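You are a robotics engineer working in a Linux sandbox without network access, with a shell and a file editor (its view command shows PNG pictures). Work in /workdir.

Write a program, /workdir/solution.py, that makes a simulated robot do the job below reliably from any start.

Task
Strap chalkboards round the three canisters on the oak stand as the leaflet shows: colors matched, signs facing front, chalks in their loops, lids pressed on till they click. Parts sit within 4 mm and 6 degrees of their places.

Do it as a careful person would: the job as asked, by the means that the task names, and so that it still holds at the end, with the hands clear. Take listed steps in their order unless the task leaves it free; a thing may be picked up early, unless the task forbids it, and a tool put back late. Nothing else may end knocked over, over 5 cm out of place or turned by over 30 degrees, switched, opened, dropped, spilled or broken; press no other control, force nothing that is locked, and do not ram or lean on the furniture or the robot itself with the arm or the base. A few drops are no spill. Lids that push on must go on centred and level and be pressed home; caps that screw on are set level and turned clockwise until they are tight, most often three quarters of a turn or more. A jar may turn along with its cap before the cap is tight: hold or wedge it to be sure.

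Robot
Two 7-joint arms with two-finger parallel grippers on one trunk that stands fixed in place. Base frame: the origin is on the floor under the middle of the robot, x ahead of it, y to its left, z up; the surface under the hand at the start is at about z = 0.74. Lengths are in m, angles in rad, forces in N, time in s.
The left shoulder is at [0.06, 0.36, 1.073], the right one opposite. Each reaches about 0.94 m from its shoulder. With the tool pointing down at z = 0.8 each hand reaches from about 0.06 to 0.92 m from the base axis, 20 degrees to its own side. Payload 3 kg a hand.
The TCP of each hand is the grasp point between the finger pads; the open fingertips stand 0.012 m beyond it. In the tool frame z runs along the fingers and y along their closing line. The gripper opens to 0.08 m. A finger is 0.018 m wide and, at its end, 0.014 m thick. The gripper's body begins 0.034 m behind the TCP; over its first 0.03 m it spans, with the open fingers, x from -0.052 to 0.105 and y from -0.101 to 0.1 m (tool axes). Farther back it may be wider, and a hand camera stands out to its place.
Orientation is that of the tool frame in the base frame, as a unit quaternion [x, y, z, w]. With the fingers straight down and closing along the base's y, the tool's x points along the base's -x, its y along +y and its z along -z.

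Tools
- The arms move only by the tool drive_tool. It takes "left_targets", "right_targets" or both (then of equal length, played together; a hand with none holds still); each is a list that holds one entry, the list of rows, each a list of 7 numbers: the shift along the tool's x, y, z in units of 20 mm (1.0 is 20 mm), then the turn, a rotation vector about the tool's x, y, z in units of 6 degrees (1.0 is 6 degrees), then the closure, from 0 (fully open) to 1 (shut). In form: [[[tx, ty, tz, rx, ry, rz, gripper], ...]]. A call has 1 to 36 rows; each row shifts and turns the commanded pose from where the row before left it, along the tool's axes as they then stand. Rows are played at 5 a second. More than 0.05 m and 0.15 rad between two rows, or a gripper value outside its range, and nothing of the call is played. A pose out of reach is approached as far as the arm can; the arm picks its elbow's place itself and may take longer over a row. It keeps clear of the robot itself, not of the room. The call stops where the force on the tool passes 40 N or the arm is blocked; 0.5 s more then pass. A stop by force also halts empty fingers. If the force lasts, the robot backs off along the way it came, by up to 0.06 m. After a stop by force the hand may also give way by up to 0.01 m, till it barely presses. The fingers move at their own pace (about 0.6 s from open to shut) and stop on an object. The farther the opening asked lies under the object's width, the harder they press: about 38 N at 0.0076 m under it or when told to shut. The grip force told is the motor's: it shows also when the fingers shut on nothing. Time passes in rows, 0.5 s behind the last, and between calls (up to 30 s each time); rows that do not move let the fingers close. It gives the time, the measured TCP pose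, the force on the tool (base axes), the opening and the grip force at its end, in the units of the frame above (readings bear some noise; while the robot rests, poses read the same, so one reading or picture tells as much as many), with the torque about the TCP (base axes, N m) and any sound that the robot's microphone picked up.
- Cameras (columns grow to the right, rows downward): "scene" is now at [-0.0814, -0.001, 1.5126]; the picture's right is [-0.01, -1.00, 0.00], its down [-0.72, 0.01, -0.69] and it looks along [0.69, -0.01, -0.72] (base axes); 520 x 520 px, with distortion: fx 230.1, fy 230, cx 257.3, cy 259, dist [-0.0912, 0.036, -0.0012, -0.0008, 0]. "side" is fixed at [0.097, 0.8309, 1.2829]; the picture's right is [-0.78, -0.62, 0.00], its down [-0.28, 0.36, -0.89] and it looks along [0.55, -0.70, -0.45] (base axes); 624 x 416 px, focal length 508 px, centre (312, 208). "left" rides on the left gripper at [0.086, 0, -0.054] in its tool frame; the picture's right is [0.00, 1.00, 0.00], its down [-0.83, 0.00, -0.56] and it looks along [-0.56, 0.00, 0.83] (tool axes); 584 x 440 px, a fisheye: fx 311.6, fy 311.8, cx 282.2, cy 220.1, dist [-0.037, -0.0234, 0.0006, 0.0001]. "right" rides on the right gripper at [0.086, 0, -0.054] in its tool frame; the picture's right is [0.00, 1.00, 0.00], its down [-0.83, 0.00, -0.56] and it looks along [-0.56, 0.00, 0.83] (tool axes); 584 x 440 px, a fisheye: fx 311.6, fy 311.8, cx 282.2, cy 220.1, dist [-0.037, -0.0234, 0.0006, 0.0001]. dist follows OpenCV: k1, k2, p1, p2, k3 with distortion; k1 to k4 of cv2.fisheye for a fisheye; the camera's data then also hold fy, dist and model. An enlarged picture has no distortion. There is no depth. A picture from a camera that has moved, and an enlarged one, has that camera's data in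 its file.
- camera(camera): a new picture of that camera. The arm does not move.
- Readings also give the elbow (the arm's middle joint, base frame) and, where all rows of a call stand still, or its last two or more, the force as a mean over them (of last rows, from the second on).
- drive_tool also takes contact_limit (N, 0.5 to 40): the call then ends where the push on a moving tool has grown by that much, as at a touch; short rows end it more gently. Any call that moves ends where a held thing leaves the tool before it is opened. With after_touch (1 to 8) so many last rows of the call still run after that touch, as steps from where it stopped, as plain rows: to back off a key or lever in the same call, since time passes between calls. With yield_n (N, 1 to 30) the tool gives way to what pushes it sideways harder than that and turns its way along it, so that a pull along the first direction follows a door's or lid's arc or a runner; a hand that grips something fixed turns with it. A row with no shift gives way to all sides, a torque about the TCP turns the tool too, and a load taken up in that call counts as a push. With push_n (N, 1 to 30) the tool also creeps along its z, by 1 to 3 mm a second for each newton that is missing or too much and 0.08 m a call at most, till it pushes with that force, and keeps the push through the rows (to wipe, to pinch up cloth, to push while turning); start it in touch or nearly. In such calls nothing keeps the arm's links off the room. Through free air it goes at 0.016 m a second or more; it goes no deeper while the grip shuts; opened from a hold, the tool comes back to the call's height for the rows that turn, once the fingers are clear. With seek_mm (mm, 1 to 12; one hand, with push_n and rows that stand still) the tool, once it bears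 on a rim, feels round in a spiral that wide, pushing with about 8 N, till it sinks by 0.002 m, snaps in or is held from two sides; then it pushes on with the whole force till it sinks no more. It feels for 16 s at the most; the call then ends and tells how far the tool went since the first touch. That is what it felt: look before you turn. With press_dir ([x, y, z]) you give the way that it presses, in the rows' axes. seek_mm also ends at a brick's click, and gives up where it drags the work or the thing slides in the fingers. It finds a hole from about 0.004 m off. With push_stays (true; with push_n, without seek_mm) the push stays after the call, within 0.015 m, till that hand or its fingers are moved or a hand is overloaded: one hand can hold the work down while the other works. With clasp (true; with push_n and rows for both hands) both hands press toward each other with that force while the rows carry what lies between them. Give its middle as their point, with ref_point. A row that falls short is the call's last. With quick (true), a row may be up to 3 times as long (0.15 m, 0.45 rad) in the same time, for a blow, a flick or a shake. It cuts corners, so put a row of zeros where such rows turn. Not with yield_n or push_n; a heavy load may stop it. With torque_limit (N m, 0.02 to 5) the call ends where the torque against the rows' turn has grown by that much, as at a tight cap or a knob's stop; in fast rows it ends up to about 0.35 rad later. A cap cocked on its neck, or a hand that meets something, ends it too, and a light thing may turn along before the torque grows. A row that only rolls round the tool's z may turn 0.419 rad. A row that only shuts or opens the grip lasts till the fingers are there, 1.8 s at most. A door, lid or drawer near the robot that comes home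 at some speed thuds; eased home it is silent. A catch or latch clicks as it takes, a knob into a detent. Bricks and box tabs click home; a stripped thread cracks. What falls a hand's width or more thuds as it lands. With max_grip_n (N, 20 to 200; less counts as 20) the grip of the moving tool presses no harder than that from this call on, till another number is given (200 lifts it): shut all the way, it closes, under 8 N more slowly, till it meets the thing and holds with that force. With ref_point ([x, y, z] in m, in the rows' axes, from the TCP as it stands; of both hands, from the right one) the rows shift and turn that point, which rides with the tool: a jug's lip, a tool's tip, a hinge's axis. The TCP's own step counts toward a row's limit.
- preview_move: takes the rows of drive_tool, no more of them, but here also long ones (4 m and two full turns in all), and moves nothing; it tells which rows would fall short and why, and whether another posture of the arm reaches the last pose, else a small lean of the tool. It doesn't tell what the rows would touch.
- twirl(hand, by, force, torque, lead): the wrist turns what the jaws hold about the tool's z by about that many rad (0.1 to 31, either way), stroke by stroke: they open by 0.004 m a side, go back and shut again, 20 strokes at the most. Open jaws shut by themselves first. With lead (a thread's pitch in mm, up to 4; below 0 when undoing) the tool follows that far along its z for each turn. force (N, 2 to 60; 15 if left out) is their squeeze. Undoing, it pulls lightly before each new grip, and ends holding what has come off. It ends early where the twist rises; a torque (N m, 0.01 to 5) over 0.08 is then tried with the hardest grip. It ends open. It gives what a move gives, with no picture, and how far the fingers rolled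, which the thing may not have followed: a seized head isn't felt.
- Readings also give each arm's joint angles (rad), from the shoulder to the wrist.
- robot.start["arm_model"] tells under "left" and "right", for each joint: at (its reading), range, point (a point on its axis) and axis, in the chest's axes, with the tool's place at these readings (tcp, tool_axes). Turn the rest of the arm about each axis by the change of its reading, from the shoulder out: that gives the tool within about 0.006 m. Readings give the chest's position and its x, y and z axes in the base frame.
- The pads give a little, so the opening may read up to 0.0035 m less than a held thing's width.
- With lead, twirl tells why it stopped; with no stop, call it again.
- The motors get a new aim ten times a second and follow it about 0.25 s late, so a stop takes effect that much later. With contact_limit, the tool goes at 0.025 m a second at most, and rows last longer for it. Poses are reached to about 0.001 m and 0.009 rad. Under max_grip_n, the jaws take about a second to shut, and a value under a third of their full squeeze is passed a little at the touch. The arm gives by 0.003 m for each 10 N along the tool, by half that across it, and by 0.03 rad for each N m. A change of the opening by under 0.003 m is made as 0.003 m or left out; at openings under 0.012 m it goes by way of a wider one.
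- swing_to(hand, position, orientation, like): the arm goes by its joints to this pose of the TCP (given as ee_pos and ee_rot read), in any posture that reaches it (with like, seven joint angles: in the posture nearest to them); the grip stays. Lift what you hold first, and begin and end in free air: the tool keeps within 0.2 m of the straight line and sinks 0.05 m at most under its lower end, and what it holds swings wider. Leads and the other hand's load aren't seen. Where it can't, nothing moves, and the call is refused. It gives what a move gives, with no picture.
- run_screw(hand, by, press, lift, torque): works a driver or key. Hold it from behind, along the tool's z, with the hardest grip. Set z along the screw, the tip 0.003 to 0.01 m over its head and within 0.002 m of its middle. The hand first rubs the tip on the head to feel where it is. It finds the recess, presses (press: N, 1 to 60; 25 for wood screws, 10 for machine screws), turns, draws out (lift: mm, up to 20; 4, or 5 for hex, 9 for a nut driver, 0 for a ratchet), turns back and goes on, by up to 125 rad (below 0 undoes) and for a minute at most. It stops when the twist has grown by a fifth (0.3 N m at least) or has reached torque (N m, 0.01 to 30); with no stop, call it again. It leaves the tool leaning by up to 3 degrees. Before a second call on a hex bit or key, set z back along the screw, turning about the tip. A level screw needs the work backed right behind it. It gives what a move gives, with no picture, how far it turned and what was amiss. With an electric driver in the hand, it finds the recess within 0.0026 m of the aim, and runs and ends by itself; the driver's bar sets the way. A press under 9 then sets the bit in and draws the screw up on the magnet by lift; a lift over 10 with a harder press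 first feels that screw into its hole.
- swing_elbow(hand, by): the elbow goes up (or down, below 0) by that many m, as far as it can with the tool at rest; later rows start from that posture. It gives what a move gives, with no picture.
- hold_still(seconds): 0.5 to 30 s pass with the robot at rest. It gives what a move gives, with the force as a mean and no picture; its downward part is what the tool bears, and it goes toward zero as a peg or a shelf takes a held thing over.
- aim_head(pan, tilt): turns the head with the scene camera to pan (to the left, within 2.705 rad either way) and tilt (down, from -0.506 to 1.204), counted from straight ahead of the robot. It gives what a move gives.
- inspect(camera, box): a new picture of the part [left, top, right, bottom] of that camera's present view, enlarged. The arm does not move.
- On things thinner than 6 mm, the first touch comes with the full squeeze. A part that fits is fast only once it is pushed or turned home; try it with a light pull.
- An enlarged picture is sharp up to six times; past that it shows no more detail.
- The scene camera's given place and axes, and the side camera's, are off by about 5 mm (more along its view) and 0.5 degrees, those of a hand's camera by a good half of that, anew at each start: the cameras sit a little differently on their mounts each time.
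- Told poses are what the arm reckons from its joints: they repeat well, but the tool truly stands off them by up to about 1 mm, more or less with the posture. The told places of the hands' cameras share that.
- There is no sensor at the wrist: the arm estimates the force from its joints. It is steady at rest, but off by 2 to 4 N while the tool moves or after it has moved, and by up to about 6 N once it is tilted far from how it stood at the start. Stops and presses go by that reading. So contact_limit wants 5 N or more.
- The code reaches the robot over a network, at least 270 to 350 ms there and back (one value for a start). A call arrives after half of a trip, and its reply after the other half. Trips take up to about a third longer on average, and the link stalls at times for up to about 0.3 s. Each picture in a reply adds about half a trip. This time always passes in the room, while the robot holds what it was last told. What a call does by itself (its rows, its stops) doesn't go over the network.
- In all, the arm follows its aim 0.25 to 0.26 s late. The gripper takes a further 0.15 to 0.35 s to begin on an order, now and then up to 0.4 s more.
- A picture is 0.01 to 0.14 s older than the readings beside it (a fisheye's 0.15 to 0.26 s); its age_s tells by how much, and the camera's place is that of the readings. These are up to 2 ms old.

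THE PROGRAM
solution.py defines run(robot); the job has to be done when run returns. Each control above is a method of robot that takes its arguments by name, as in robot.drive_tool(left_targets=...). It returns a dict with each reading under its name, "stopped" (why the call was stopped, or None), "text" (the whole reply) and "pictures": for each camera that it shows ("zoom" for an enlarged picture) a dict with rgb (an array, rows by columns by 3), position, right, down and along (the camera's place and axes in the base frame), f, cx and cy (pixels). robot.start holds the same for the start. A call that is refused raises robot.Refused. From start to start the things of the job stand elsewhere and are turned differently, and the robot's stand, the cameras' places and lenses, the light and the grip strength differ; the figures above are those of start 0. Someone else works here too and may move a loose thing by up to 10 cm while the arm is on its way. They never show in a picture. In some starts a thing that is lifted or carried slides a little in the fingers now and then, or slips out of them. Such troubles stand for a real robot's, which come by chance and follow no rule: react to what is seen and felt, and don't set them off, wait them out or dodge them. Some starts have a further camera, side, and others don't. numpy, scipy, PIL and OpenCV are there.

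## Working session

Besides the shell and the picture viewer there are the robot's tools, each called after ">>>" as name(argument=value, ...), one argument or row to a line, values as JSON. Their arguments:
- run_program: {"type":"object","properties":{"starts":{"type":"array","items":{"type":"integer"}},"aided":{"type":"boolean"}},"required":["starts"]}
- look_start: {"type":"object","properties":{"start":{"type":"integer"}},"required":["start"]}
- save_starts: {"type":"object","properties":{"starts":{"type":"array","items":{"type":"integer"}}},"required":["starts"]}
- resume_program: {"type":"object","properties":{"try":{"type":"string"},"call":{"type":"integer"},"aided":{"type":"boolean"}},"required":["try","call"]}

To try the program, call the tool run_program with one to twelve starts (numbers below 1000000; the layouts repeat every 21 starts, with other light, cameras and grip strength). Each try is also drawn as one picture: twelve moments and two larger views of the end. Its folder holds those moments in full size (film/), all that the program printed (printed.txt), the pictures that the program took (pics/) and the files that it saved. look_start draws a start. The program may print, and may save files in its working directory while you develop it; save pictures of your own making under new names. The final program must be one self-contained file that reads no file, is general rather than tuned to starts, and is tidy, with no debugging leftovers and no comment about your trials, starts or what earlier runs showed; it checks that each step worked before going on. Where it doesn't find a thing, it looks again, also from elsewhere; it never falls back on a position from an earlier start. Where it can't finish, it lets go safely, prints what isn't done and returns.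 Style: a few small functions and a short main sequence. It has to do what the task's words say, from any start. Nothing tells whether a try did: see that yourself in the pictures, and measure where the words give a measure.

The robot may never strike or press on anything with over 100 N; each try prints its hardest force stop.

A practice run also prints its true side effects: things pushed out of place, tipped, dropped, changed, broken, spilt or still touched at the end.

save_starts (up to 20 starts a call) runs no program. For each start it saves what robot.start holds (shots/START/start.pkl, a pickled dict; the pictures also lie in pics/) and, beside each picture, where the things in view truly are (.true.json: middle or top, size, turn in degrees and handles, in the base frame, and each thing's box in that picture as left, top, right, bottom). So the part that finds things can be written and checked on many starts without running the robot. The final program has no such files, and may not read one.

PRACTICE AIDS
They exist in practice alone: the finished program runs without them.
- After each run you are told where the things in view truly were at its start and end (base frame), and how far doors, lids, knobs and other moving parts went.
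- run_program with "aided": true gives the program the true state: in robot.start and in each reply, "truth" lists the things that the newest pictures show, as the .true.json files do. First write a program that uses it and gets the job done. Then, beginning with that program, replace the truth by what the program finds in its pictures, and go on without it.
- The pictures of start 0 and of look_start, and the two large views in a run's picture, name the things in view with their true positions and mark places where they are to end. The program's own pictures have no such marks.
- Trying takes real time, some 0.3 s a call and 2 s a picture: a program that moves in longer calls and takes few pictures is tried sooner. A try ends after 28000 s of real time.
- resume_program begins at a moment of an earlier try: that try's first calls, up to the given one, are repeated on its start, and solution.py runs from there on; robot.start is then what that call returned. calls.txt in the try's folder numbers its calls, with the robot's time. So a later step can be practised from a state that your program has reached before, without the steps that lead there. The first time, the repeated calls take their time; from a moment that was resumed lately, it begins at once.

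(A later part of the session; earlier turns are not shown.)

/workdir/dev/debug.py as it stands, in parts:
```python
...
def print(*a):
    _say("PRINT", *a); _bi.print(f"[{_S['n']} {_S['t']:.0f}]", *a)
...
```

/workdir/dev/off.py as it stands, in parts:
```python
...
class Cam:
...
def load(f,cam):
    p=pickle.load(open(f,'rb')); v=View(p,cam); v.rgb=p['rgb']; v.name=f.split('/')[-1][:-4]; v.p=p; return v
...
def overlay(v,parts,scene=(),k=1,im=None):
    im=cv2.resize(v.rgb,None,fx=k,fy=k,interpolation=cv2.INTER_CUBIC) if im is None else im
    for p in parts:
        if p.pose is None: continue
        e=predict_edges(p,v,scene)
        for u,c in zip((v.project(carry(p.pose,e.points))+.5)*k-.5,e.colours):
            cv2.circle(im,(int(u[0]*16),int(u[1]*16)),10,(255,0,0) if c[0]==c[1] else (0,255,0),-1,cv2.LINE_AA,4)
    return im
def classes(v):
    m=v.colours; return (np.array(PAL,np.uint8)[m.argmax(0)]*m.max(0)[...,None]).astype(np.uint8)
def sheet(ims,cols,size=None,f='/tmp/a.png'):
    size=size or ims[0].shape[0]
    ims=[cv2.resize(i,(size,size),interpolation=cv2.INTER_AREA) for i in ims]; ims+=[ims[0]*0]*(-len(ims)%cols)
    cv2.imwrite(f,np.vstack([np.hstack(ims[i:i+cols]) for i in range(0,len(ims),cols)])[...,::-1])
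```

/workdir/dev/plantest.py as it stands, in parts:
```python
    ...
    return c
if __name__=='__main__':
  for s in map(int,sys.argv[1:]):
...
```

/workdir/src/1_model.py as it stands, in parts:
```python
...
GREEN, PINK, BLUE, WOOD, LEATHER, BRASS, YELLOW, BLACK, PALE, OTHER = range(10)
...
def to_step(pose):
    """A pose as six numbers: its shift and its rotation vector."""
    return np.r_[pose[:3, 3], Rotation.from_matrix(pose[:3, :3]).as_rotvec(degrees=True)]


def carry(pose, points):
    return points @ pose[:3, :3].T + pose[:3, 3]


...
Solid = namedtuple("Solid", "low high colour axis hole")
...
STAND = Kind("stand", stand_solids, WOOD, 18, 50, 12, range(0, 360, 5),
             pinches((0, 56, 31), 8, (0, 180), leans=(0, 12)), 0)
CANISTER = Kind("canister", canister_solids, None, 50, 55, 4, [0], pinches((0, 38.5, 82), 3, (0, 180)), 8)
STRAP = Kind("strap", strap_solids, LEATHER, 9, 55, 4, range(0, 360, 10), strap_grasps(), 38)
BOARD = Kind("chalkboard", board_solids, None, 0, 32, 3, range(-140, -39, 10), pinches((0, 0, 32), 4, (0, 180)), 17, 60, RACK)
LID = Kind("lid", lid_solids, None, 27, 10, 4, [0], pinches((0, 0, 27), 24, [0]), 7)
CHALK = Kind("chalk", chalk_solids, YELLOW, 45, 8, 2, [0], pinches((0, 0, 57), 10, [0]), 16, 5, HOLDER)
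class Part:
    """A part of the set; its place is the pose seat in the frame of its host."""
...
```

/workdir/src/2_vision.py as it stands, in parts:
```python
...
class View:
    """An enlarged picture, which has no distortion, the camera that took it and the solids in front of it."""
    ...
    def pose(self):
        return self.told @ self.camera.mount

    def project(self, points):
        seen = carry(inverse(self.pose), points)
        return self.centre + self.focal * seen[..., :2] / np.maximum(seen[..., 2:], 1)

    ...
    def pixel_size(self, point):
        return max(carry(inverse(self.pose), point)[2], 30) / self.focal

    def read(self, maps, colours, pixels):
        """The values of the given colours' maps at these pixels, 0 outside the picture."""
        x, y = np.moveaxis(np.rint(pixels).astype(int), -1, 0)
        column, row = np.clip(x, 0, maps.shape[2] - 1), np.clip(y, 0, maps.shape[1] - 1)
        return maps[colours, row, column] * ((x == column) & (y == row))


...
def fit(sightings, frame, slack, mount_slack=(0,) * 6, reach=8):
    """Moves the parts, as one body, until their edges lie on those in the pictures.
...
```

```bash
cd /workdir && cat > dev/show.py <<'E'
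# show.py RUNDIR [-c cols] [-s size] [-k] [-r] fitnumbers...  overlays of logged fits -> /tmp/a.png ; -r refit with present code, -k colour classes too, -n no overlay
exec(open('/workdir/dev/off.py').read())
KINDS={k.name:k for k in (STAND,CANISTER,STRAP,BOARD,LID,CHALK)}
def records(run):
    out={}
    with open(run+'/fits.pkl','rb') as f:
        while True:
            try: r=pickle.load(f); out[r['k']]=r
            except EOFError: return out
def rebuild(run,r,pose='after'):
    kind=KINDS[r['kind']]; c=r['colour'] if kind.colour is None else GREEN
    p=Part(kind,c); p.pose=r[pose]; cam=Cam(); cam.mount=r['mount']; cam.name=r['cam']; sg=[]
    for n,raw,scene in r['views']:
        rgb=cv2.imread(f'{run}/v/{n}.png')[...,::-1].copy()
        v=View(dict(raw,rgb=rgb),cam); v.rgb=rgb; v.n=n
        sg.append((p,v,[([Solid(*s) for s in so],po) for so,po in scene]))
    return p,sg
if __name__=='__main__':
    import argparse
    a=argparse.ArgumentParser(); a.add_argument('run'); a.add_argument('ks',nargs='+',type=int); a.add_argument('-c',type=int,default=3); a.add_argument('-s',type=int,default=520)
    for f in 'krnb': a.add_argument('-'+f,action='store_true')
    a=a.parse_args(); R=records(a.run); ims=[]
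    for k in a.ks:
        r=R[k]; p,sg=rebuild(a.run,r,'before' if a.r or a.b else 'after')
        if a.r: print(k,r['name'],'%.2f -> %.2f'%(r['share'],fit(sg,r['frame'],r['slack'],reach=r['reach'])),to_step(p.pose))
        for _,v,sc in sg:
            im=v.rgb.copy() if a.n else overlay(v,[p],sc,k=2); cv2.putText(im,f"{k} {r['share']:.2f}",(8,40),0,1.3,(255,255,0),2); ims.append(im)
            if a.k: ims.append(classes(v))
    sheet(ims,min(a.c,len(ims)),a.s)
E
grep -n "fit#" runs/009_start3/log.txt | sed -n '24,200p' | cut -c1-150 | awk '{$1=$1};1' | cut -c1-140 | grep -v scene | head -90; python3 dev/show.py runs/009_start3 258 -k -s 700
```

```text
120:[ 83 195.4] fit#238 canister (blue) right [83] share 0.93 moved [-0.55 0.69 0.07 -1.23 0.26 -0.39] at [ 712.15 -127.2 777.58 1.44 0.7
121:[ 83 195.4] fit#239 canister (blue) right [83] share 0.89 moved [-1.25 0.57 0.72 -0.88 0.39 -0.06] at [ 712.86 -127.16 777.17 1.05 0.6
122:[ 83 195.4] fit#240 stand right [83] share 0.91 moved [ 0.83 2.3 0.1 0.04 -0.11 -0.76] at [735.9 -15.24 739.87 -0.01 0.39 -98.63]
129:[ 89 204.2] fit#241 canister (blue) right [89] share 0.86 moved [ 0.09 0.95 0.26 -0.1 0.06 -0. ] at [ 713.03 -128.76 750.33 0.23 0.3
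136:[ 96 221.3] fit#255 strap (green) right [96] share 0.97 moved [ 1.18 -0.4 0.3 0.28 -0.09 -1.51] at [ 700.83 -307.75 740.35 -0.04 -0.28
145:[105 236.0] fit#256 strap (green) right [105] share 0.95 moved [ 0.05 -0.19 0.46 -0.07 -1.3 0.33] at [744.64 102.6 861.57 -0.55 1.04 -98
146:[105 236.0] fit#257 strap (green) right [105] share 0.95 moved [ 0.04 -0.2 0.51 -0.09 -1.28 0.33] at [744.65 102.6 861.54 -0.56 1.01 -98
147:[105 236.0] fit#258 canister (green) right [105] share 0.00 moved [ 1.18 0.07 0.24 0.18 -0.21 0. ] at [745.59 101.46 750.3 0.2 -0.15 -
159:[116 267.3] fit#272 strap (green) right [116] share 0.97 moved [ 0.86 -0.36 0.14 0.24 -0.07 -1.37] at [ 702.15 -308.01 740.2 -0.07 -0.23
165:[122 279.6] fit#273 strap (green) right [122] share 0.95 moved [ 0.01 -0.33 0.46 0.01 0.35 0.18] at [745.35 102.54 861.29 0.47 -0.17 -98
166:[122 279.6] fit#274 strap (green) right [122] share 0.95 moved [-0.19 -0.25 0.88 0.06 0.89 0.09] at [745.35 102.56 861.35 0.89 -0.6 -98.
167:[122 279.6] fit#275 canister (green) right [122] share 0.00 moved [ 1.32 0.11 0.11 0.17 -0.21 0. ] at [745.61 101.31 750.18 0.19 -0.14 -
183:[137 314.4] fit#289 strap (green) right [137] share 0.97 moved [ 1.1 -0.01 0.29 0.22 -0.06 -1.4 ] at [ 702.12 -307.58 740.33 -0.05 -0.21
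189:[143 326.7] fit#290 strap (green) right [143] share 0.93 moved [-0.58 -0.65 0.24 0.14 0.29 0.02] at [745.83 103.47 861.53 0.52 -0.41 -97
190:[143 326.7] fit#291 strap (green) right [143] share 0.94 moved [-0.85 -0.56 0.74 0.22 0.95 -0.06] at [745.8 103.48 861.62 1.06 -0.93 -97
191:[143 326.7] fit#292 canister (green) right [143] share 0.00 moved [ 0.92 0.12 0.47 0.18 -0.22 0. ] at [745.67 101.7 750.54 0.2 -0.16 -
204:[155 358.4] fit#306 strap (green) right [155] share 0.98 moved [ 0.77 -0.27 0.5 0.26 -0.09 -1.39] at [ 703.41 -306.27 740.57 -0.05 -0.25
210:[161 370.1] fit#307 strap (green) right [161] share 0.94 moved [-0.23 0.21 0.59 -0.44 -0.53 0.59] at [745.7 101.61 861.36 -0.25 0.48 -98
211:[161 370.1] fit#308 strap (green) right [161] share 0.95 moved [-0.46 0.31 1.09 -0.4 0.06 0.49] at [745.7 101.61 861.39 0.21 -0.01 -98.
212:[161 370.1] fit#309 canister (green) right [161] share 0.00 moved [ 1.59 -0.05 -0.38 0.17 -0.23 -0. ] at [745.42 101.06 749.68 0.18 -0.1
227:[175 403.5] fit#323 strap (green) right [175] share 0.97 moved [ 1.24 -0.16 0.09 0.29 -0.09 -1.38] at [ 703.85 -306.45 740.16 -0.03 -0.2
235:[183 417.8] fit#324 strap (green) right [183] share 0.94 moved [-0.15 -0.64 -0.13 0.03 0.99 -0.22] at [745.81 103.83 862.31 0.83 -0.56 -
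236:[183 417.8] fit#325 strap (green) right [183] share 0.94 moved [-0.28 -0.59 0.08 0.05 1.28 -0.27] at [745.79 103.83 862.37 1.06 -0.8 -97
237:[183 417.8] fit#326 canister (green) right [183] share 0.00 moved [ 0.92 0.43 1.05 0.15 -0.2 0. ] at [745.98 101.66 751.11 0.19 -0.11 -
249:[194 448.1] fit#340 strap (green) right [194] share 0.97 moved [ 0.89 -0.07 0.36 0.27 -0.08 -1.32] at [ 704.89 -304.74 740.42 -0.03 -0.2
257:[202 461.9] fit#341 strap (green) right [202] share 0.95 moved [-0.16 -0.36 0.47 -0.05 0.16 0.2 ] at [745.77 102.8 861.15 0.56 -0.24 -98
258:[202 461.9] fit#342 strap (green) right [202] share 0.96 moved [-0.45 -0.25 1.03 -0.03 0.86 0.09] at [745.77 102.81 861.22 1.09 -0.83 -9
259:[202 461.9] fit#343 canister (green) right [202] share 0.00 moved [ 1.47 0.05 -0.22 0.18 -0.2 -0. ] at [745.53 101.17 749.85 0.22 -0.14 
272:[214 493.2] fit#357 strap (pink) right [214] share 0.97 moved [ 1.22 -0.14 0.26 0.35 -0.22 -1.27] at [ 706.32 -304.41 740.33 -0.08 -0.4
280:[222 506.5] fit#358 strap (pink) right [222] share 0.90 moved [ 0.08 -0.61 0.27 0.25 0.14 -0.05] at [730.87 -15.15 862.66 0.9 0.14 -98.0
281:[222 506.5] fit#359 strap (pink) right [222] share 0.91 moved [ 0.07 -0.6 0.38 0.27 0.27 -0.06] at [730.88 -15.15 862.66 1. 0.04 -98.
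282:[222 506.5] fit#360 canister (pink) right [222] share 0.96 moved [ 0.8 0. 0.06 -0.07 -0.1 0. ] at [730.11 -14.89 750.53 0.19 0.21 -9
290:[229 519.3] fit#361 strap (pink) right [229] share 0.99 moved [ 0.43 0.24 0.33 0.23 -0.09 -0.36] at [730.58 -15.79 802.72 0.17 -0.59 -98
296:[235 536.0] fit#374 strap (blue) right [235] share 0.97 moved [ 0.51 0.37 -0.1 0.2 -0.15 -1.13] at [ 544.13 -441.03 739.95 0.08 -0.53
305:[244 550.8] fit#375 strap (blue) right [244] share 0.90 moved [-0.53 -0.22 -0.18 -0.16 0.11 0.19] at [ 713.11 -128.46 863.4 -0.16 -0.02
306:[244 550.8] fit#376 strap (blue) right [244] share 0.90 moved [-0.55 -0.21 -0.19 -0.16 0.11 0.18] at [ 713.1 -128.46 863.4 -0.16 -0.02
307:[244 550.8] fit#377 canister (blue) right [244] share 0.00 moved [ 0.96 -0.05 -0.35 0.21 -0.1 -0. ] at [ 712.84 -129.71 749.98 -0.26 0.
322:[258 584.2] fit#390 strap (blue) right [258] share 0.98 moved [ 0.79 -0.01 0.59 0.18 -0.15 -1.16] at [ 543.9 -440.16 740.62 0.04 -0.53
328:[264 595.9] fit#391 strap (blue) right [264] share 0.90 moved [ 0.09 0.03 0.3 0. -0.16 -0.02] at [ 714.4 -129.06 863.26 -0.18 0.22
329:[264 595.9] fit#392 strap (blue) right [264] share 0.89 moved [ 0.08 0.04 0.4 0.01 -0.05 -0.04] at [ 714.41 -129.06 863.26 -0.09 0.13
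330:[264 595.9] fit#393 canister (blue) right [264] share 0.00 moved [ 0.74 0.28 -0.03 0.13 -0.11 0. ] at [ 713.19 -129.54 750.29 -0.34 0.
345:[278 629.1] fit#406 strap (blue) right [278] share 0.98 moved [ 1.16 -0.13 0.33 0.19 -0.08 -1.13] at [ 543.42 -440.29 740.34 0.09 -0.5
351:[284 640.9] fit#407 strap (blue) right [284] share 0.90 moved [-1.22 -0.46 -0.32 0.16 0.25 0.18] at [ 713.42 -128.5 863.24 0.02 0.13
352:[284 640.9] fit#408 strap (blue) right [284] share 0.90 moved [-1.25 -0.44 -0.32 0.17 0.28 0.16] at [ 713.39 -128.5 863.27 0.05 0.12
353:[284 640.9] fit#409 canister (blue) right [284] share 0.99 moved [ 0.35 -0.74 0.31 0.24 -0.1 -0. ] at [ 712.25 -129. 750.64 -0.24 0.
359:[289 651.5] fit#410 strap (blue) right [289] share 0.91 moved [ 0.44 1.29 -0.31 -0.15 0.3 -0. ] at [ 713.98 -129.62 802.78 0.16 -0.07
366:[297 671.2] fit#422 chalkboard (pink) right [295, 297] share 0.76 moved [ 0.37 1.52 -0.22 -0.41 0.44 -1.09] at [526.54 122.46 800.78 0.7
372:[303 682.1] fit#423 chalkboard (pink) right [303] share 0.00 moved [-0.09 0.39 -0.01 -0.95 -0.01 0.42] at [674.64 -7.38 860.5 -0.21 0.06
373:[303 682.1] fit#424 chalkboard (pink) right [303] share 0.00 moved [-1.89 0.36 0.73 -0.95 0.15 0.58] at [674.93 -5.69 859.76 -0.35 -0.06
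389:[318 710.9] fit#436 chalkboard (pink) left [318] share 0.00 moved [-2.95 0.39 0.04 0. 0. 0.18] at [ 689.82 15.92 800.09 0. -0
392:[320 714.7] fit#437 chalkboard (pink) left [320] share 0.26 moved [-0.29 -0.44 0.02 -0. -0.01 2.1 ] at [ 696.07 24.53 800.07 -0.01 0
393:[320 714.7] fit#438 chalkboard (pink) left [320] share 0.00 moved [0. 0. 0. 0. 0. 0.] at [ 720. 3. 800.06 -0. -0. -144.2 ]
394:[320 714.7] fit#439 chalkboard (pink) left [320] share 0.00 moved [-0.02 0.36 0.01 -0. 0. -0.08] at [ 741.27 -18.24 800.07 0. 0
395:[320 714.7] fit#440 chalkboard (pink) left [320] share 0.00 moved [-0.05 -1.25 -0.03 0. 0. -0.26] at [ 656.15 54.93 800.03 0. -0
400:[324 723.3] fit#441 chalkboard (pink) left [324] share 0.34 moved [-0.25 -1.15 -0.02 0. -0.03 2.3 ] at [ 696. 64.17 800.03 -0.04 -0
401:[324 723.3] fit#442 chalkboard (pink) left [324] share 0.35 moved [ 1.35 1.08 0.02 -0.01 -0. 0.64] at [724.55 29.05 800.07 0. -0.01 1
405:[327 732.8] fit#443 chalkboard (pink) right [327] share 0.32 moved [ 2.01 0.01 -0. 0. 0. 0.04] at [687.42 -31.96 800.05 0. 0.
408:[329 736.6] fit#444 chalkboard (pink) right [329] share 0.00 moved [-0. 0. 0. 0. 0. -0.] at [717. -6. 800.06 0. 0. -85.52]
409:[329 736.6] fit#445 chalkboard (pink) right [329] share 0.00 moved [-1.02 0.89 -0. -0. -0. 0.29] at [743.16 -40.94 800.05 -0. -0.
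412:[331 740.9] fit#446 chalkboard (pink) right [331] share 0.00 moved [-1.62 -0.83 -0.02 0. 0. -0.83] at [727.2 -0.29 800.04 0. 0.
415:[333 744.8] fit#447 chalkboard (pink) right [333] share 0.29 moved [-3.06 1.71 -0.02 -0.01 -0.01 0.94] at [746.66 -34.95 800.03 -0.01 -0
422:[339 757.5] fit#458 chalkboard (pink) left [339] share 0.49 moved [-1.63 0.77 0.03 0. -0. 0.27] at [ 697.78 9.32 800.08 0. -0
423:[339 757.5] fit#459 chalkboard (pink) left [339] share 0.00 moved [ 0.63 -0.17 0.01 -0. -0. 0.01] at [708.05 -42.65 800.07 -0. 0. -
426:[341 761.4] fit#460 chalkboard (pink) left [341] share 0.31 moved [-0.74 1.34 0.03 0.01 0. -3.02] at [ 694.48 23.58 800.08 0.01 -0
427:[341 761.4] fit#461 chalkboard (pink) left [341] share 0.00 moved [ 0. -0. 0. 0. 0. -0.] at [ 720. 3. 800.06 -0. -0. -154.23]
428:[341 761.4] fit#462 chalkboard (pink) left [341] share 0.10 moved [-1.47 -2.02 -0.05 0. 0. -0.48] at [ 656.62 56.47 800.01 0. -0
433:[345 769.9] fit#463 chalkboard (pink) left [345] share 0.30 moved [-0.66 -1.68 -0.04 0.01 -0.02 2.11] at [ 696.28 64.78 800.02 -0.03 -0
434:[345 769.9] fit#464 chalkboard (pink) left [345] share 0.00 moved [-1.92 -0.74 -0. 0.01 -0. 0.32] at [523.87 391.28 800.05 0.01 0.
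435:[345 769.9] fit#465 chalkboard (pink) left [345] share 0.37 moved [-2.52 1.52 0.05 0. -0.01 1.42] at [733.68 27.58 800.11 0.01 0. 1
439:[348 779.4] fit#466 chalkboard (pink) right [348] share 0.27 moved [ 1.51 -0.72 -0.02 -0. -0. -0.28] at [692.58 -34.62 800.04 -0. -0.
440:[348 779.4] fit#467 chalkboard (pink) right [348] share 0.00 moved [-0.6 0.93 0.02 -0. -0. -0.1 ] at [ 709.11 -77.89 800.08 -0. -
443:[350 783.2] fit#468 chalkboard (pink) right [350] share 0.00 moved [ 0. 0. 0. 0. 0. -0.] at [717. -9. 800.06 0. 0. -85.7 ]
446:[352 787.5] fit#469 chalkboard (pink) right [352] share 0.13 moved [ 1.13 -0.33 -0.02 0. -0. -0.59] at [749.75 -19.15 800.04 0. -0.01
447:[352 787.5] fit#470 chalkboard (pink) right [352] share 0.00 moved [ 1.18 -3.92 -0.04 0.01 0.01 -1.16] at [724.5 -9.81 800.01 0.01 0.
448:[352 787.5] fit#471 chalkboard (pink) right [352] share 0.00 moved [-1.16 2.01 0.02 0. -0. -1.43] at [731.1 -59.01 800.08 -0. -0.
449:[352 787.5] fit#472 chalkboard (pink) right [352] share 0.32 moved [0.13 3.31 0.02 0.01 0. 1.29] at [708.29 -32.6 800.08 0.01 -0. -79.46
452:[354 791.7] fit#473 chalkboard (pink) right [354] share 0.00 moved [-0.38 -0.26 -0.01 0. -0. 0.93] at [740.6 -33.21 800.04 0. -0.
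459:[360 804.5] fit#485 chalkboard (pink) left [360] share 0.00 moved [-3.44 0.69 0.05 0. 0. 0.06] at [ 687.4 15.85 800.1 0. -0
462:[362 808.3] fit#486 chalkboard (pink) left [362] share 0.27 moved [-3.11 1.27 0.04 0.01 -0. -1.22] at [ 696.27 24.76 800.1 -0. -0
463:[362 808.3] fit#487 chalkboard (pink) left [362] share 0.00 moved [ 0. 0. 0. 0. 0. -0.] at [ 711. -6. 800.06 -0. -0. -125.7 ]
464:[362 808.3] fit#488 chalkboard (pink) left [362] share 0.09 moved [-1.35 -4.85 -0.13 0.02 -0.02 1.23] at [ 654.55 58.4 799.92 -0.01 -0
469:[366 816.8] fit#489 chalkboard (pink) left [366] share 0.41 moved [ 1.18 0.63 0. -0. -0. 0.43] at [724.76 29.48 800.06 0. -0. 1
470:[366 816.8] fit#490 chalkboard (pink) left [366] share 0.00 moved [-1.62 -1.11 -0. 0. 0. -0.73] at [524.36 391.14 800.05 0. 0.
474:[369 826.1] fit#491 chalkboard (pink) right [369] share 0.00 moved [-0.07 0.6 0.01 -0. -0. 0.09] at [ 717.51 -78.31 800.06 -0.
477:[371 829.9] fit#492 chalkboard (pink) right [371] share 0.00 moved [-0. 0. 0. 0. 0. -0.] at [717. -6. 800.06 -0. -0. -95.52]
480:[373 834.0] fit#493 chalkboard (pink) right [373] share 0.00 moved [ 0.96 -4.13 -0.04 0.01 0. -1.57] at [724.17 -9.83 800.01 0.01 -0.
481:[373 834.0] fit#494 chalkboard (pink) right [373] share 0.16 moved [ 1.39 -0.61 -0.02 0. 0. -0.01] at [749.48 -19.42 800.04 0. -0.
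484:[375 838.0] fit#495 chalkboard (pink) right [375] share 0.00 moved [ 1.06 0.05 0.02 -0. -0. -0. ] at [742.05 -32.89 800.07 -0. -0.
491:[381 850.3] fit#506 chalkboard (pink) left [381] share 0.35 moved [2.01 0.34 0.02 0. 0. 0.32] at [ 686.75 -2.02 800.07 0.01 -0. -1
494:[383 854.1] fit#507 chalkboard (pink) left [383] share 0.00 moved [ 0. -0. 0. 0. 0. 0.] at [ 720. 3. 800.06 -0. -0. -144.23]
```

```bash
cd /workdir && python3 dev/show.py runs/009_start3 201 258 360 422 423 -c 3 -s 600
```

```text
(no output)
```

View /tmp/a.png

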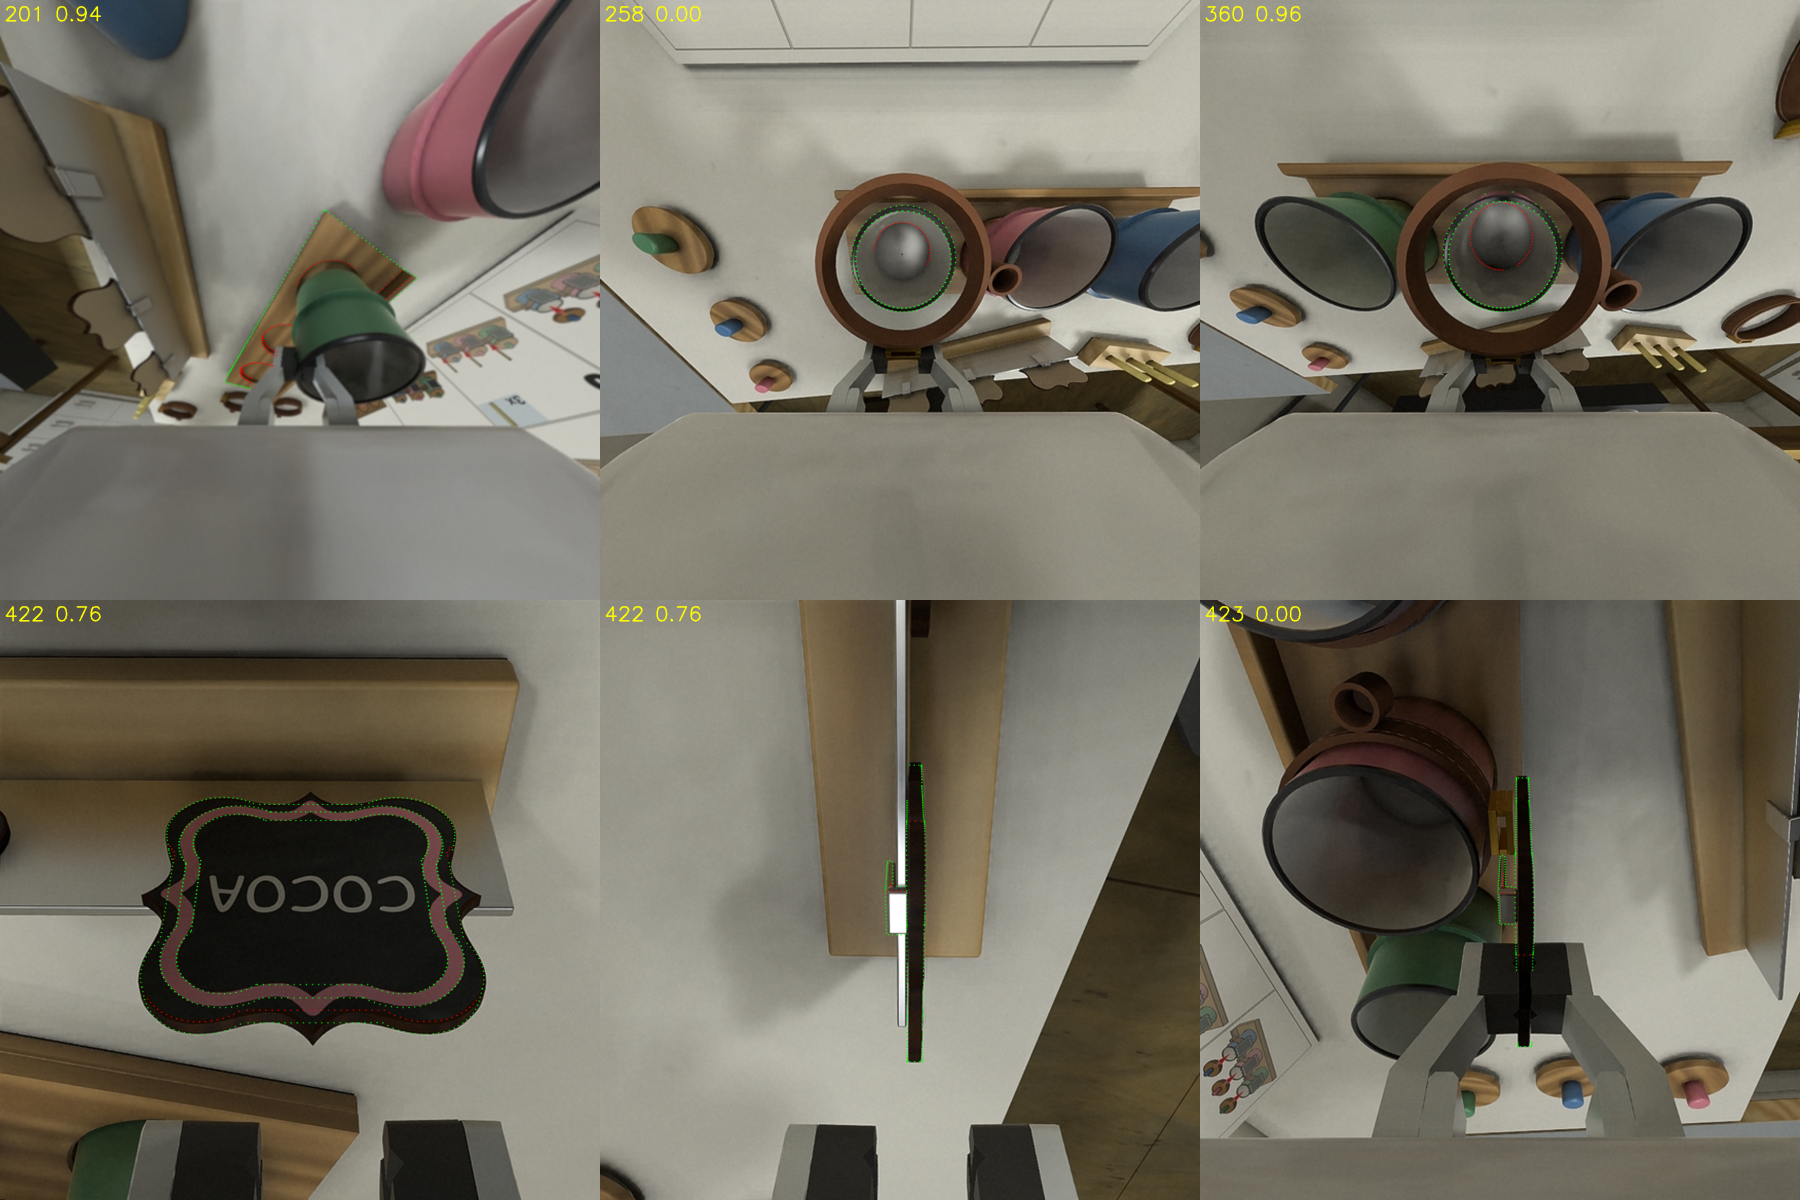

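```bash
cd /workdir && awk '/PLAN_PART lid \(green\)/{f=1} f' runs/009_start3/log.txt | grep -v "FIND\|SURVEY" | cut -c1-170 | head -24; echo; awk '/PLAN_PART lid \(pink\)/{f=1} f' runs/009_start12/log.txt | grep -v "FIND\|SURVEY" | cut -c1-210 | head -64
```

```text
[541 1197.0] PLAN_PART lid (green) cost 0.0 left (24, 0) on canister (green) goal [745.58 102.27 833.07   0.27   0.08 -67.87] cpu 0.0
[542 1205.8]    drive l 21 [801.  397.2 827.3] F [-1.2  1.  -0.4] gap 36.0   
[543 1205.8]  fit#709 lid (green) left [543] share 0.63 moved [ 0.84 -0.81 -1.19  0.11  0.13  0.01] at [800.15 396.76 739.02   0.33   0.11 -65.67]
[544 1207.3]    drive l 1 [799.9 396.5 792.4] F [-2.6 -0.6  0.3] gap 36.0   
[545 1209.3]    drive l 6 [799.9 396.2 767.2] F [-2.3 -0.1  4.6] gap 36.2 {'contact_limit': 8}  
[546 1211.3]    drive l 5 [800.2 396.  767.2] F [-2.2 -0.2  5.1] gap 22.7   
[547 1212.9]    drive l 4 [800.4 396.5 809.9] F [-0.9 -0.3 -1.8] gap 22.7   
[548 1217.7]    drive l 19 [754.7  78.2 895.4] F [-0.6  0.1 -1. ] gap 22.7   
[549 1217.7]  fit#710 lid (green) left [549] share 0.29 moved [-0.05 -0.62 -0.1   0.49 -0.03 -0.01] at [754.22  78.21 867.32  -0.36   0.13 -67.83]
[549 1217.7]  fit#711 lid (green) left [549] share 0.30 moved [-0.02 -0.62 -0.12  0.49 -0.09 -0.  ] at [754.22  78.21 867.34  -0.39   0.07 -67.83]
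[550 1222.8]    drive l 19 [800.  398.1 813.8] F [-1.3 -0.6 -0.9] gap 22.7   
[551 1223.8]    drive l 1 [800.7 397.9 794.4] F [-2.  -0.5 -1. ] gap 22.7   
[552 1224.8]    drive l 1 [800.6 397.8 794.3] F [-2.  -0.3 -1.2] gap 22.7   
[553 1225.8]    drive l 1 [800.6 397.8 794.3] F [-2.1 -0.4 -1.2] gap 22.7   
[554 1226.8]    drive l 1 [800.6 397.8 794.3] F [-2.2 -0.3 -1. ] gap 22.7   
[555 1230.4]    drive l 14 [800.7 397.4 767.3] F [-2.2  0.6  2.4] gap 22.7 {'contact_limit': 6}  
[555 1230.4] LOWER True off [ 0.38  0.03 -1.1 ] cpu 0.0
[556 1232.6]    drive l 5 [800.6 397.3 767.3] F [-2.3  0.6  2.5] gap 35.5   
[557 1234.2]    drive l 4 [800.2 397.5 821.2] F [-1.2 -0.1 -0.2] gap 35.8   
[557 1234.2] PRINT Setback: the lid (green) does not show in the hand as it should
[558 1239.2]    drive l 21 [ 299.1  699.8 1096.7] F [ 0.1  0.7 -1. ] gap 35.8   
[561 1239.2] PLAN_PART lid (green) cost 0.0 left (24, 0) on canister (green) goal [745.58 102.27 833.07   0.27   0.08 -67.87] cpu 0.0
[562 1247.6]    drive l 21 [800.8 398.7 826.7] F [-0.9  0.7 -0.3] gap 35.8   
[563 1247.6]  fit#727 lid (green) left [563] share 0.61 moved [ 1.39 -0.61 -1.06  0.14  0.14 -0.01] at [800.44 397.44 739.16   0.35   0.1  -65.69]

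[579 1345.1] PLAN_PART lid (pink) cost 0.4 left (24, 0) on canister (pink) goal [719.04 -30.99 833.72  -0.01   0.07 -75.26] cpu 0.0
[580 1352.5]    drive l 17 [533.3 386.  826.9] F [-1.1 -2.9  1.5] gap 36.0   
[581 1352.5]  fit#659 lid (pink) left [581] share 0.64 moved [ 0.86 -1.16  0.1   0.22 -0.31  0.01] at [532.5  384.65 739.69  -0.25   0.21 -42.68]
[582 1354.3]    drive l 1 [532.4 384.9 793.2] F [-1.4 -1.6  1. ] gap 36.0   
[583 1356.4]    drive l 6 [532.3 384.6 766.6] F [-3.2 -0.6  3.4] gap 36.0 {'contact_limit': 8}  
[584 1358.8]    drive l 5 [532.6 384.7 766.7] F [-2.9 -0.2  3.3] gap 23.0   
[585 1360.5]    drive l 4 [532.3 385.4 811.3] F [-2.2 -1.4 -1.5] gap 23.0   
[586 1365.5]    drive l 20 [726.4 -54.5 894.9] F [-1.6 -1.2 -0.6] gap 23.0   
[587 1365.5]  fit#660 lid (pink) left [587] share 0.54 moved [-0.39 -0.12 -0.84  0.04 -0.27  0.  ] at [726.62 -55.16 868.83  -0.48  -0.06 -75.32]
[587 1365.5]  fit#661 lid (pink) left [587] share 0.52 moved [-0.37 -0.14 -0.93 -0.01 -0.21  0.  ] at [726.62 -55.12 868.93  -0.39  -0.05 -75.32]
[587 1365.5]  fit#662 canister (pink) left [587] share 0.95 moved [-0.18 -0.07  0.17 -0.09  0.11 -0.  ] at [718.89 -30.76 750.89  -0.     0.23 -90.26]
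[588 1368.2]    drive l 1 [720.  -30.7 871.1] F [-0.6 -0.8 -0.8] gap 23.0   
[589 1369.2]    drive l 1 [720.1 -30.6 871.3] F [-0.7 -0.9 -0.7] gap 23.0   
[590 1370.3]    drive l 1 [720.1 -30.7 871.2] F [-0.5 -0.8 -0.7] gap 23.0   
[591 1371.4]    drive l 1 [719.2 -30.6 871.5] F [-0.4 -1.2 -0.3] gap 23.0   
[592 1373.8]    drive l 7 [719.4 -30.8 861.3] F [-0.9 -0.2  1.3] gap 23.0 {'contact_limit': 6} STOP stopped in row 7 (left hand): the force on the tool changed by as much as was asked; the commanded pose now li
[592 1373.8] LOWER True off [ 0.56 -0.25  1.33] cpu 0.0
[593 1374.8]    drive l 1 [719.4 -30.9 861.2] F [-1.1 -0.4  3. ] gap 23.0   
[594 1376.0]    drive l 1 [719.5 -30.9 861.1] F [-1.6  0.3  5.1] gap 23.0   
[595 1377.1]    drive l 1 [719.5 -31.  861.1] F [-2.4  0.5  6.8] gap 23.0   
[596 1378.2]    drive l 1 [719.5 -31.  861.1] F [-2.2 -0.9  8. ] gap 23.0   
[597 1379.3]    drive l 1 [719.6 -31.  861. ] F [-3.6  1.1 10.2] gap 23.0   
[598 1380.4]    drive l 1 [719.7 -31.  861. ] F [-3.3 -0.1 11.4] gap 23.0   
[599 1381.5]    drive l 1 [719.6 -30.9 861. ] F [-1.4 -0.7 12.3] gap 23.0   
[600 1382.6]    drive l 1 [719.8 -31.1 861. ] F [-4.8  2.  14.1] gap 23.0   
[601 1383.7]    drive l 1 [719.7 -31.  861. ] F [-2.5  0.  15. ] gap 23.0   
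[602 1384.8]    drive l 1 [719.7 -31.  860.9] F [-3.   0.5 16.7] gap 23.0   
[603 1385.9]    drive l 1 [719.8 -31.1 860.9] F [-3.7  0.8 18.5] gap 23.0   
[604 1387.0]    drive l 1 [719.8 -31.1 860.9] F [-4.5  1.2 20. ] gap 23.0   
[605 1388.2]    drive l 1 [720.  -31.1 860.7] F [-4.5  1.3 21.3] gap 23.0   
[606 1389.3]    drive l 1 [720.2 -31.2 860.7] F [-4.9  1.6 21.9] gap 23.0   
[607 1391.7]    drive l 7 [724.1 -53.9 883.7] F [-0.7 -1.5  0.4] gap 23.0   
[608 1392.8]    drive l 1 [725.  -55.1 894.9] F [-1.7 -1.1 -1.3] gap 23.0   
[609 1392.8]  fit#663 lid (pink) left [609] share 0.57 moved [ 0.23  0.19  0.71 -0.1   0.22 -0.01] at [725.37 -55.12 868.12   0.24   0.42 -75.32]
[609 1392.8]  fit#664 lid (pink) left [609] share 0.57 moved [ 0.26  0.2   0.79 -0.08  0.21 -0.  ] at [725.37 -55.1  868.03   0.22   0.43 -75.32]
[609 1392.8]  fit#665 canister (pink) left [609] share 0.96 moved [-1.05 -0.01 -0.27 -0.02  0.02  0.  ] at [718.89 -29.71 750.63  -0.     0.26 -90.26]
[610 1394.8]    drive l 1 [718.7 -30.3 871.2] F [-1.7 -0.9 -0.8] gap 23.0   
[611 1396.7]    drive l 1 [718.8 -29.6 871. ] F [-2.1 -0.8 -0.9] gap 23.0   
[612 1397.8]    drive l 1 [718.6 -29.6 871.4] F [-1.4 -1.6 -1.3] gap 23.0   
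[613 1400.0]    drive l 7 [719.3 -29.3 861. ] F [-1.4 -1.4  2.8] gap 23.0 {'contact_limit': 6}  
[613 1400.0] LOWER True off [0.54 0.51 0.59] cpu 0.0
[614 1401.2]    drive l 1 [719.6 -29.5 861. ] F [-2.2 -0.4  5.1] gap 23.0   
[615 1402.2]    drive l 1 [719.3 -29.3 860.9] F [-1.  -1.4  5.7] gap 23.0   
[616 1403.3]    drive l 1 [719.4 -29.4 860.9] F [-1.2 -1.4  7.3] gap 23.0   
[617 1404.4]    drive l 1 [719.8 -29.7 860.9] F [-4.   0.3  9.8] gap 23.0   
[618 1405.4]    drive l 1 [719.6 -29.6 860.9] F [-1.8 -1.3 10.4] gap 23.0   
[619 1406.5]    drive l 1 [719.7 -29.6 860.8] F [-2.4 -1.  12.2] gap 23.0   
[620 1407.6]    drive l 1 [719.8 -29.6 860.8] F [-3.  -0.7 13.8] gap 23.0   
[621 1408.7]    drive l 1 [719.8 -29.7 861. ] F [-3.5 -0.2 15.5] gap 23.0   
[622 1409.8]    drive l 1 [719.9 -29.9 860.9] F [-4.2  0.1 17.2] gap 23.0   
[623 1411.0]    drive l 1 [720.1 -30.  860.9] F [-4.8  0.5 18.8] gap 23.0   
[624 1412.1]    drive l 1 [720.3 -30.1 860.8] F [-5.6  0.9 20.3] gap 23.0   
[625 1413.3]    drive l 1 [720.3 -30.2 860.7] F [-4.   0.6 21.3] gap 23.0   
[626 1414.4]    drive l 1 [720.  -30.  859.8] F [-5.   1.4 21.5] gap 23.0   ['heard: snap']
[627 1415.5]    drive l 1 [720.2 -30.2 859.8] F [-6.2  1.9 23.2] gap 23.0   
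[628 1417.8]    drive l 7 [723.7 -53.2 881.9] F [-1.6  0.6 -0.4] gap 23.0   
[629 1419.1]    drive l 2 [725.2 -53.9 894.9] F [-1.3 -0.1  0.2] gap 23.0   
[630 1419.1]  fit#666 lid (pink) left [630] share 0.56 moved [-0.06 -0.09 -0.66  0.12  0.18  0.  ] at [725.42 -54.01 868.78   0.13   0.53 -75.32]
[630 1419.1]  fit#667 lid (pink) left [630] share 0.57 moved [-0.02 -0.11 -0.77  0.11  0.42  0.  ] at [725.38 -53.86 868.89   0.3    0.73 -75.32]
[630 1419.1]  fit#668 canister (pink) left [630] share 0.00 moved [ 0.47  0.74 -0.09 -0.04 -0.01  0.  ] at [719.62 -30.18 750.54  -0.04   0.28 -90.26]
[631 1424.9]    drive l 20 [531.  385.5 850.2] F [-0.3 -1.4  0.8] gap 23.0  STOP stopped in row 20 (left hand): the force on the tool passed its limit at 40 N (the readings are from after the stop); the command
[632 1427.2]    drive l 5 [531.1 385.6 850.3] F [-0.2 -2.   0.7] gap 36.0   ['stops so far: 1, the hardest at 40 N']
[633 1428.9]    drive l 4 [530.6 385.7 904.8] F [-1.  -1.3  0.4] gap 36.0   ['stops so far: 1, the hardest at 40 N']
[633 1428.9] PRINT Setback: the left arm was stopped: stopped in row 20 (left hand): the force on the tool passed its limit at 40 N (the readings are from after the stop); the commanded pose is now the measured
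```

```bash
cd /workdir && python3 - <<'E'
exec(open('dev/show.py').read().split("if __name__")[0])
ims=[]
for run,ks in (('runs/009_start3',(709,710)),('runs/009_start12',(659,660))):
    R=records(run)
    for k in ks:
        p,sg=rebuild(run,R[k]); v=sg[0][1]
        im=overlay(v,[p],sg[0][2],k=3)
        c=(v.project(carry(p.pose,p.middle))*3).astype(int); h=int(3*58/v.pixel_size(p.pose[:3,3]))
        ims.append(im[max(c[1]-h,0):c[1]+h,max(c[0]-h,0):c[0]+h])
sheet(ims,2,700)
E
python3 - <<'E'
import json
t=json.load(open('/workdir/shots/3/pics/000_scene.true.json'))
for x in (t if isinstance(t,list) else t['things']):
    if 'lid' in str(x.get('name',x)) : print(x); break
E
```

```text
{'name': 'green knobbed lid', 'centre': [0.801, 0.397, 0.758], 'size': [0.081, 0.081, 0.036], 'yaw': -22.0, 'tilt': 0, 'foot_top_z': [0.74, 0.776], 'box': [158, 281, 174, 287]}
```

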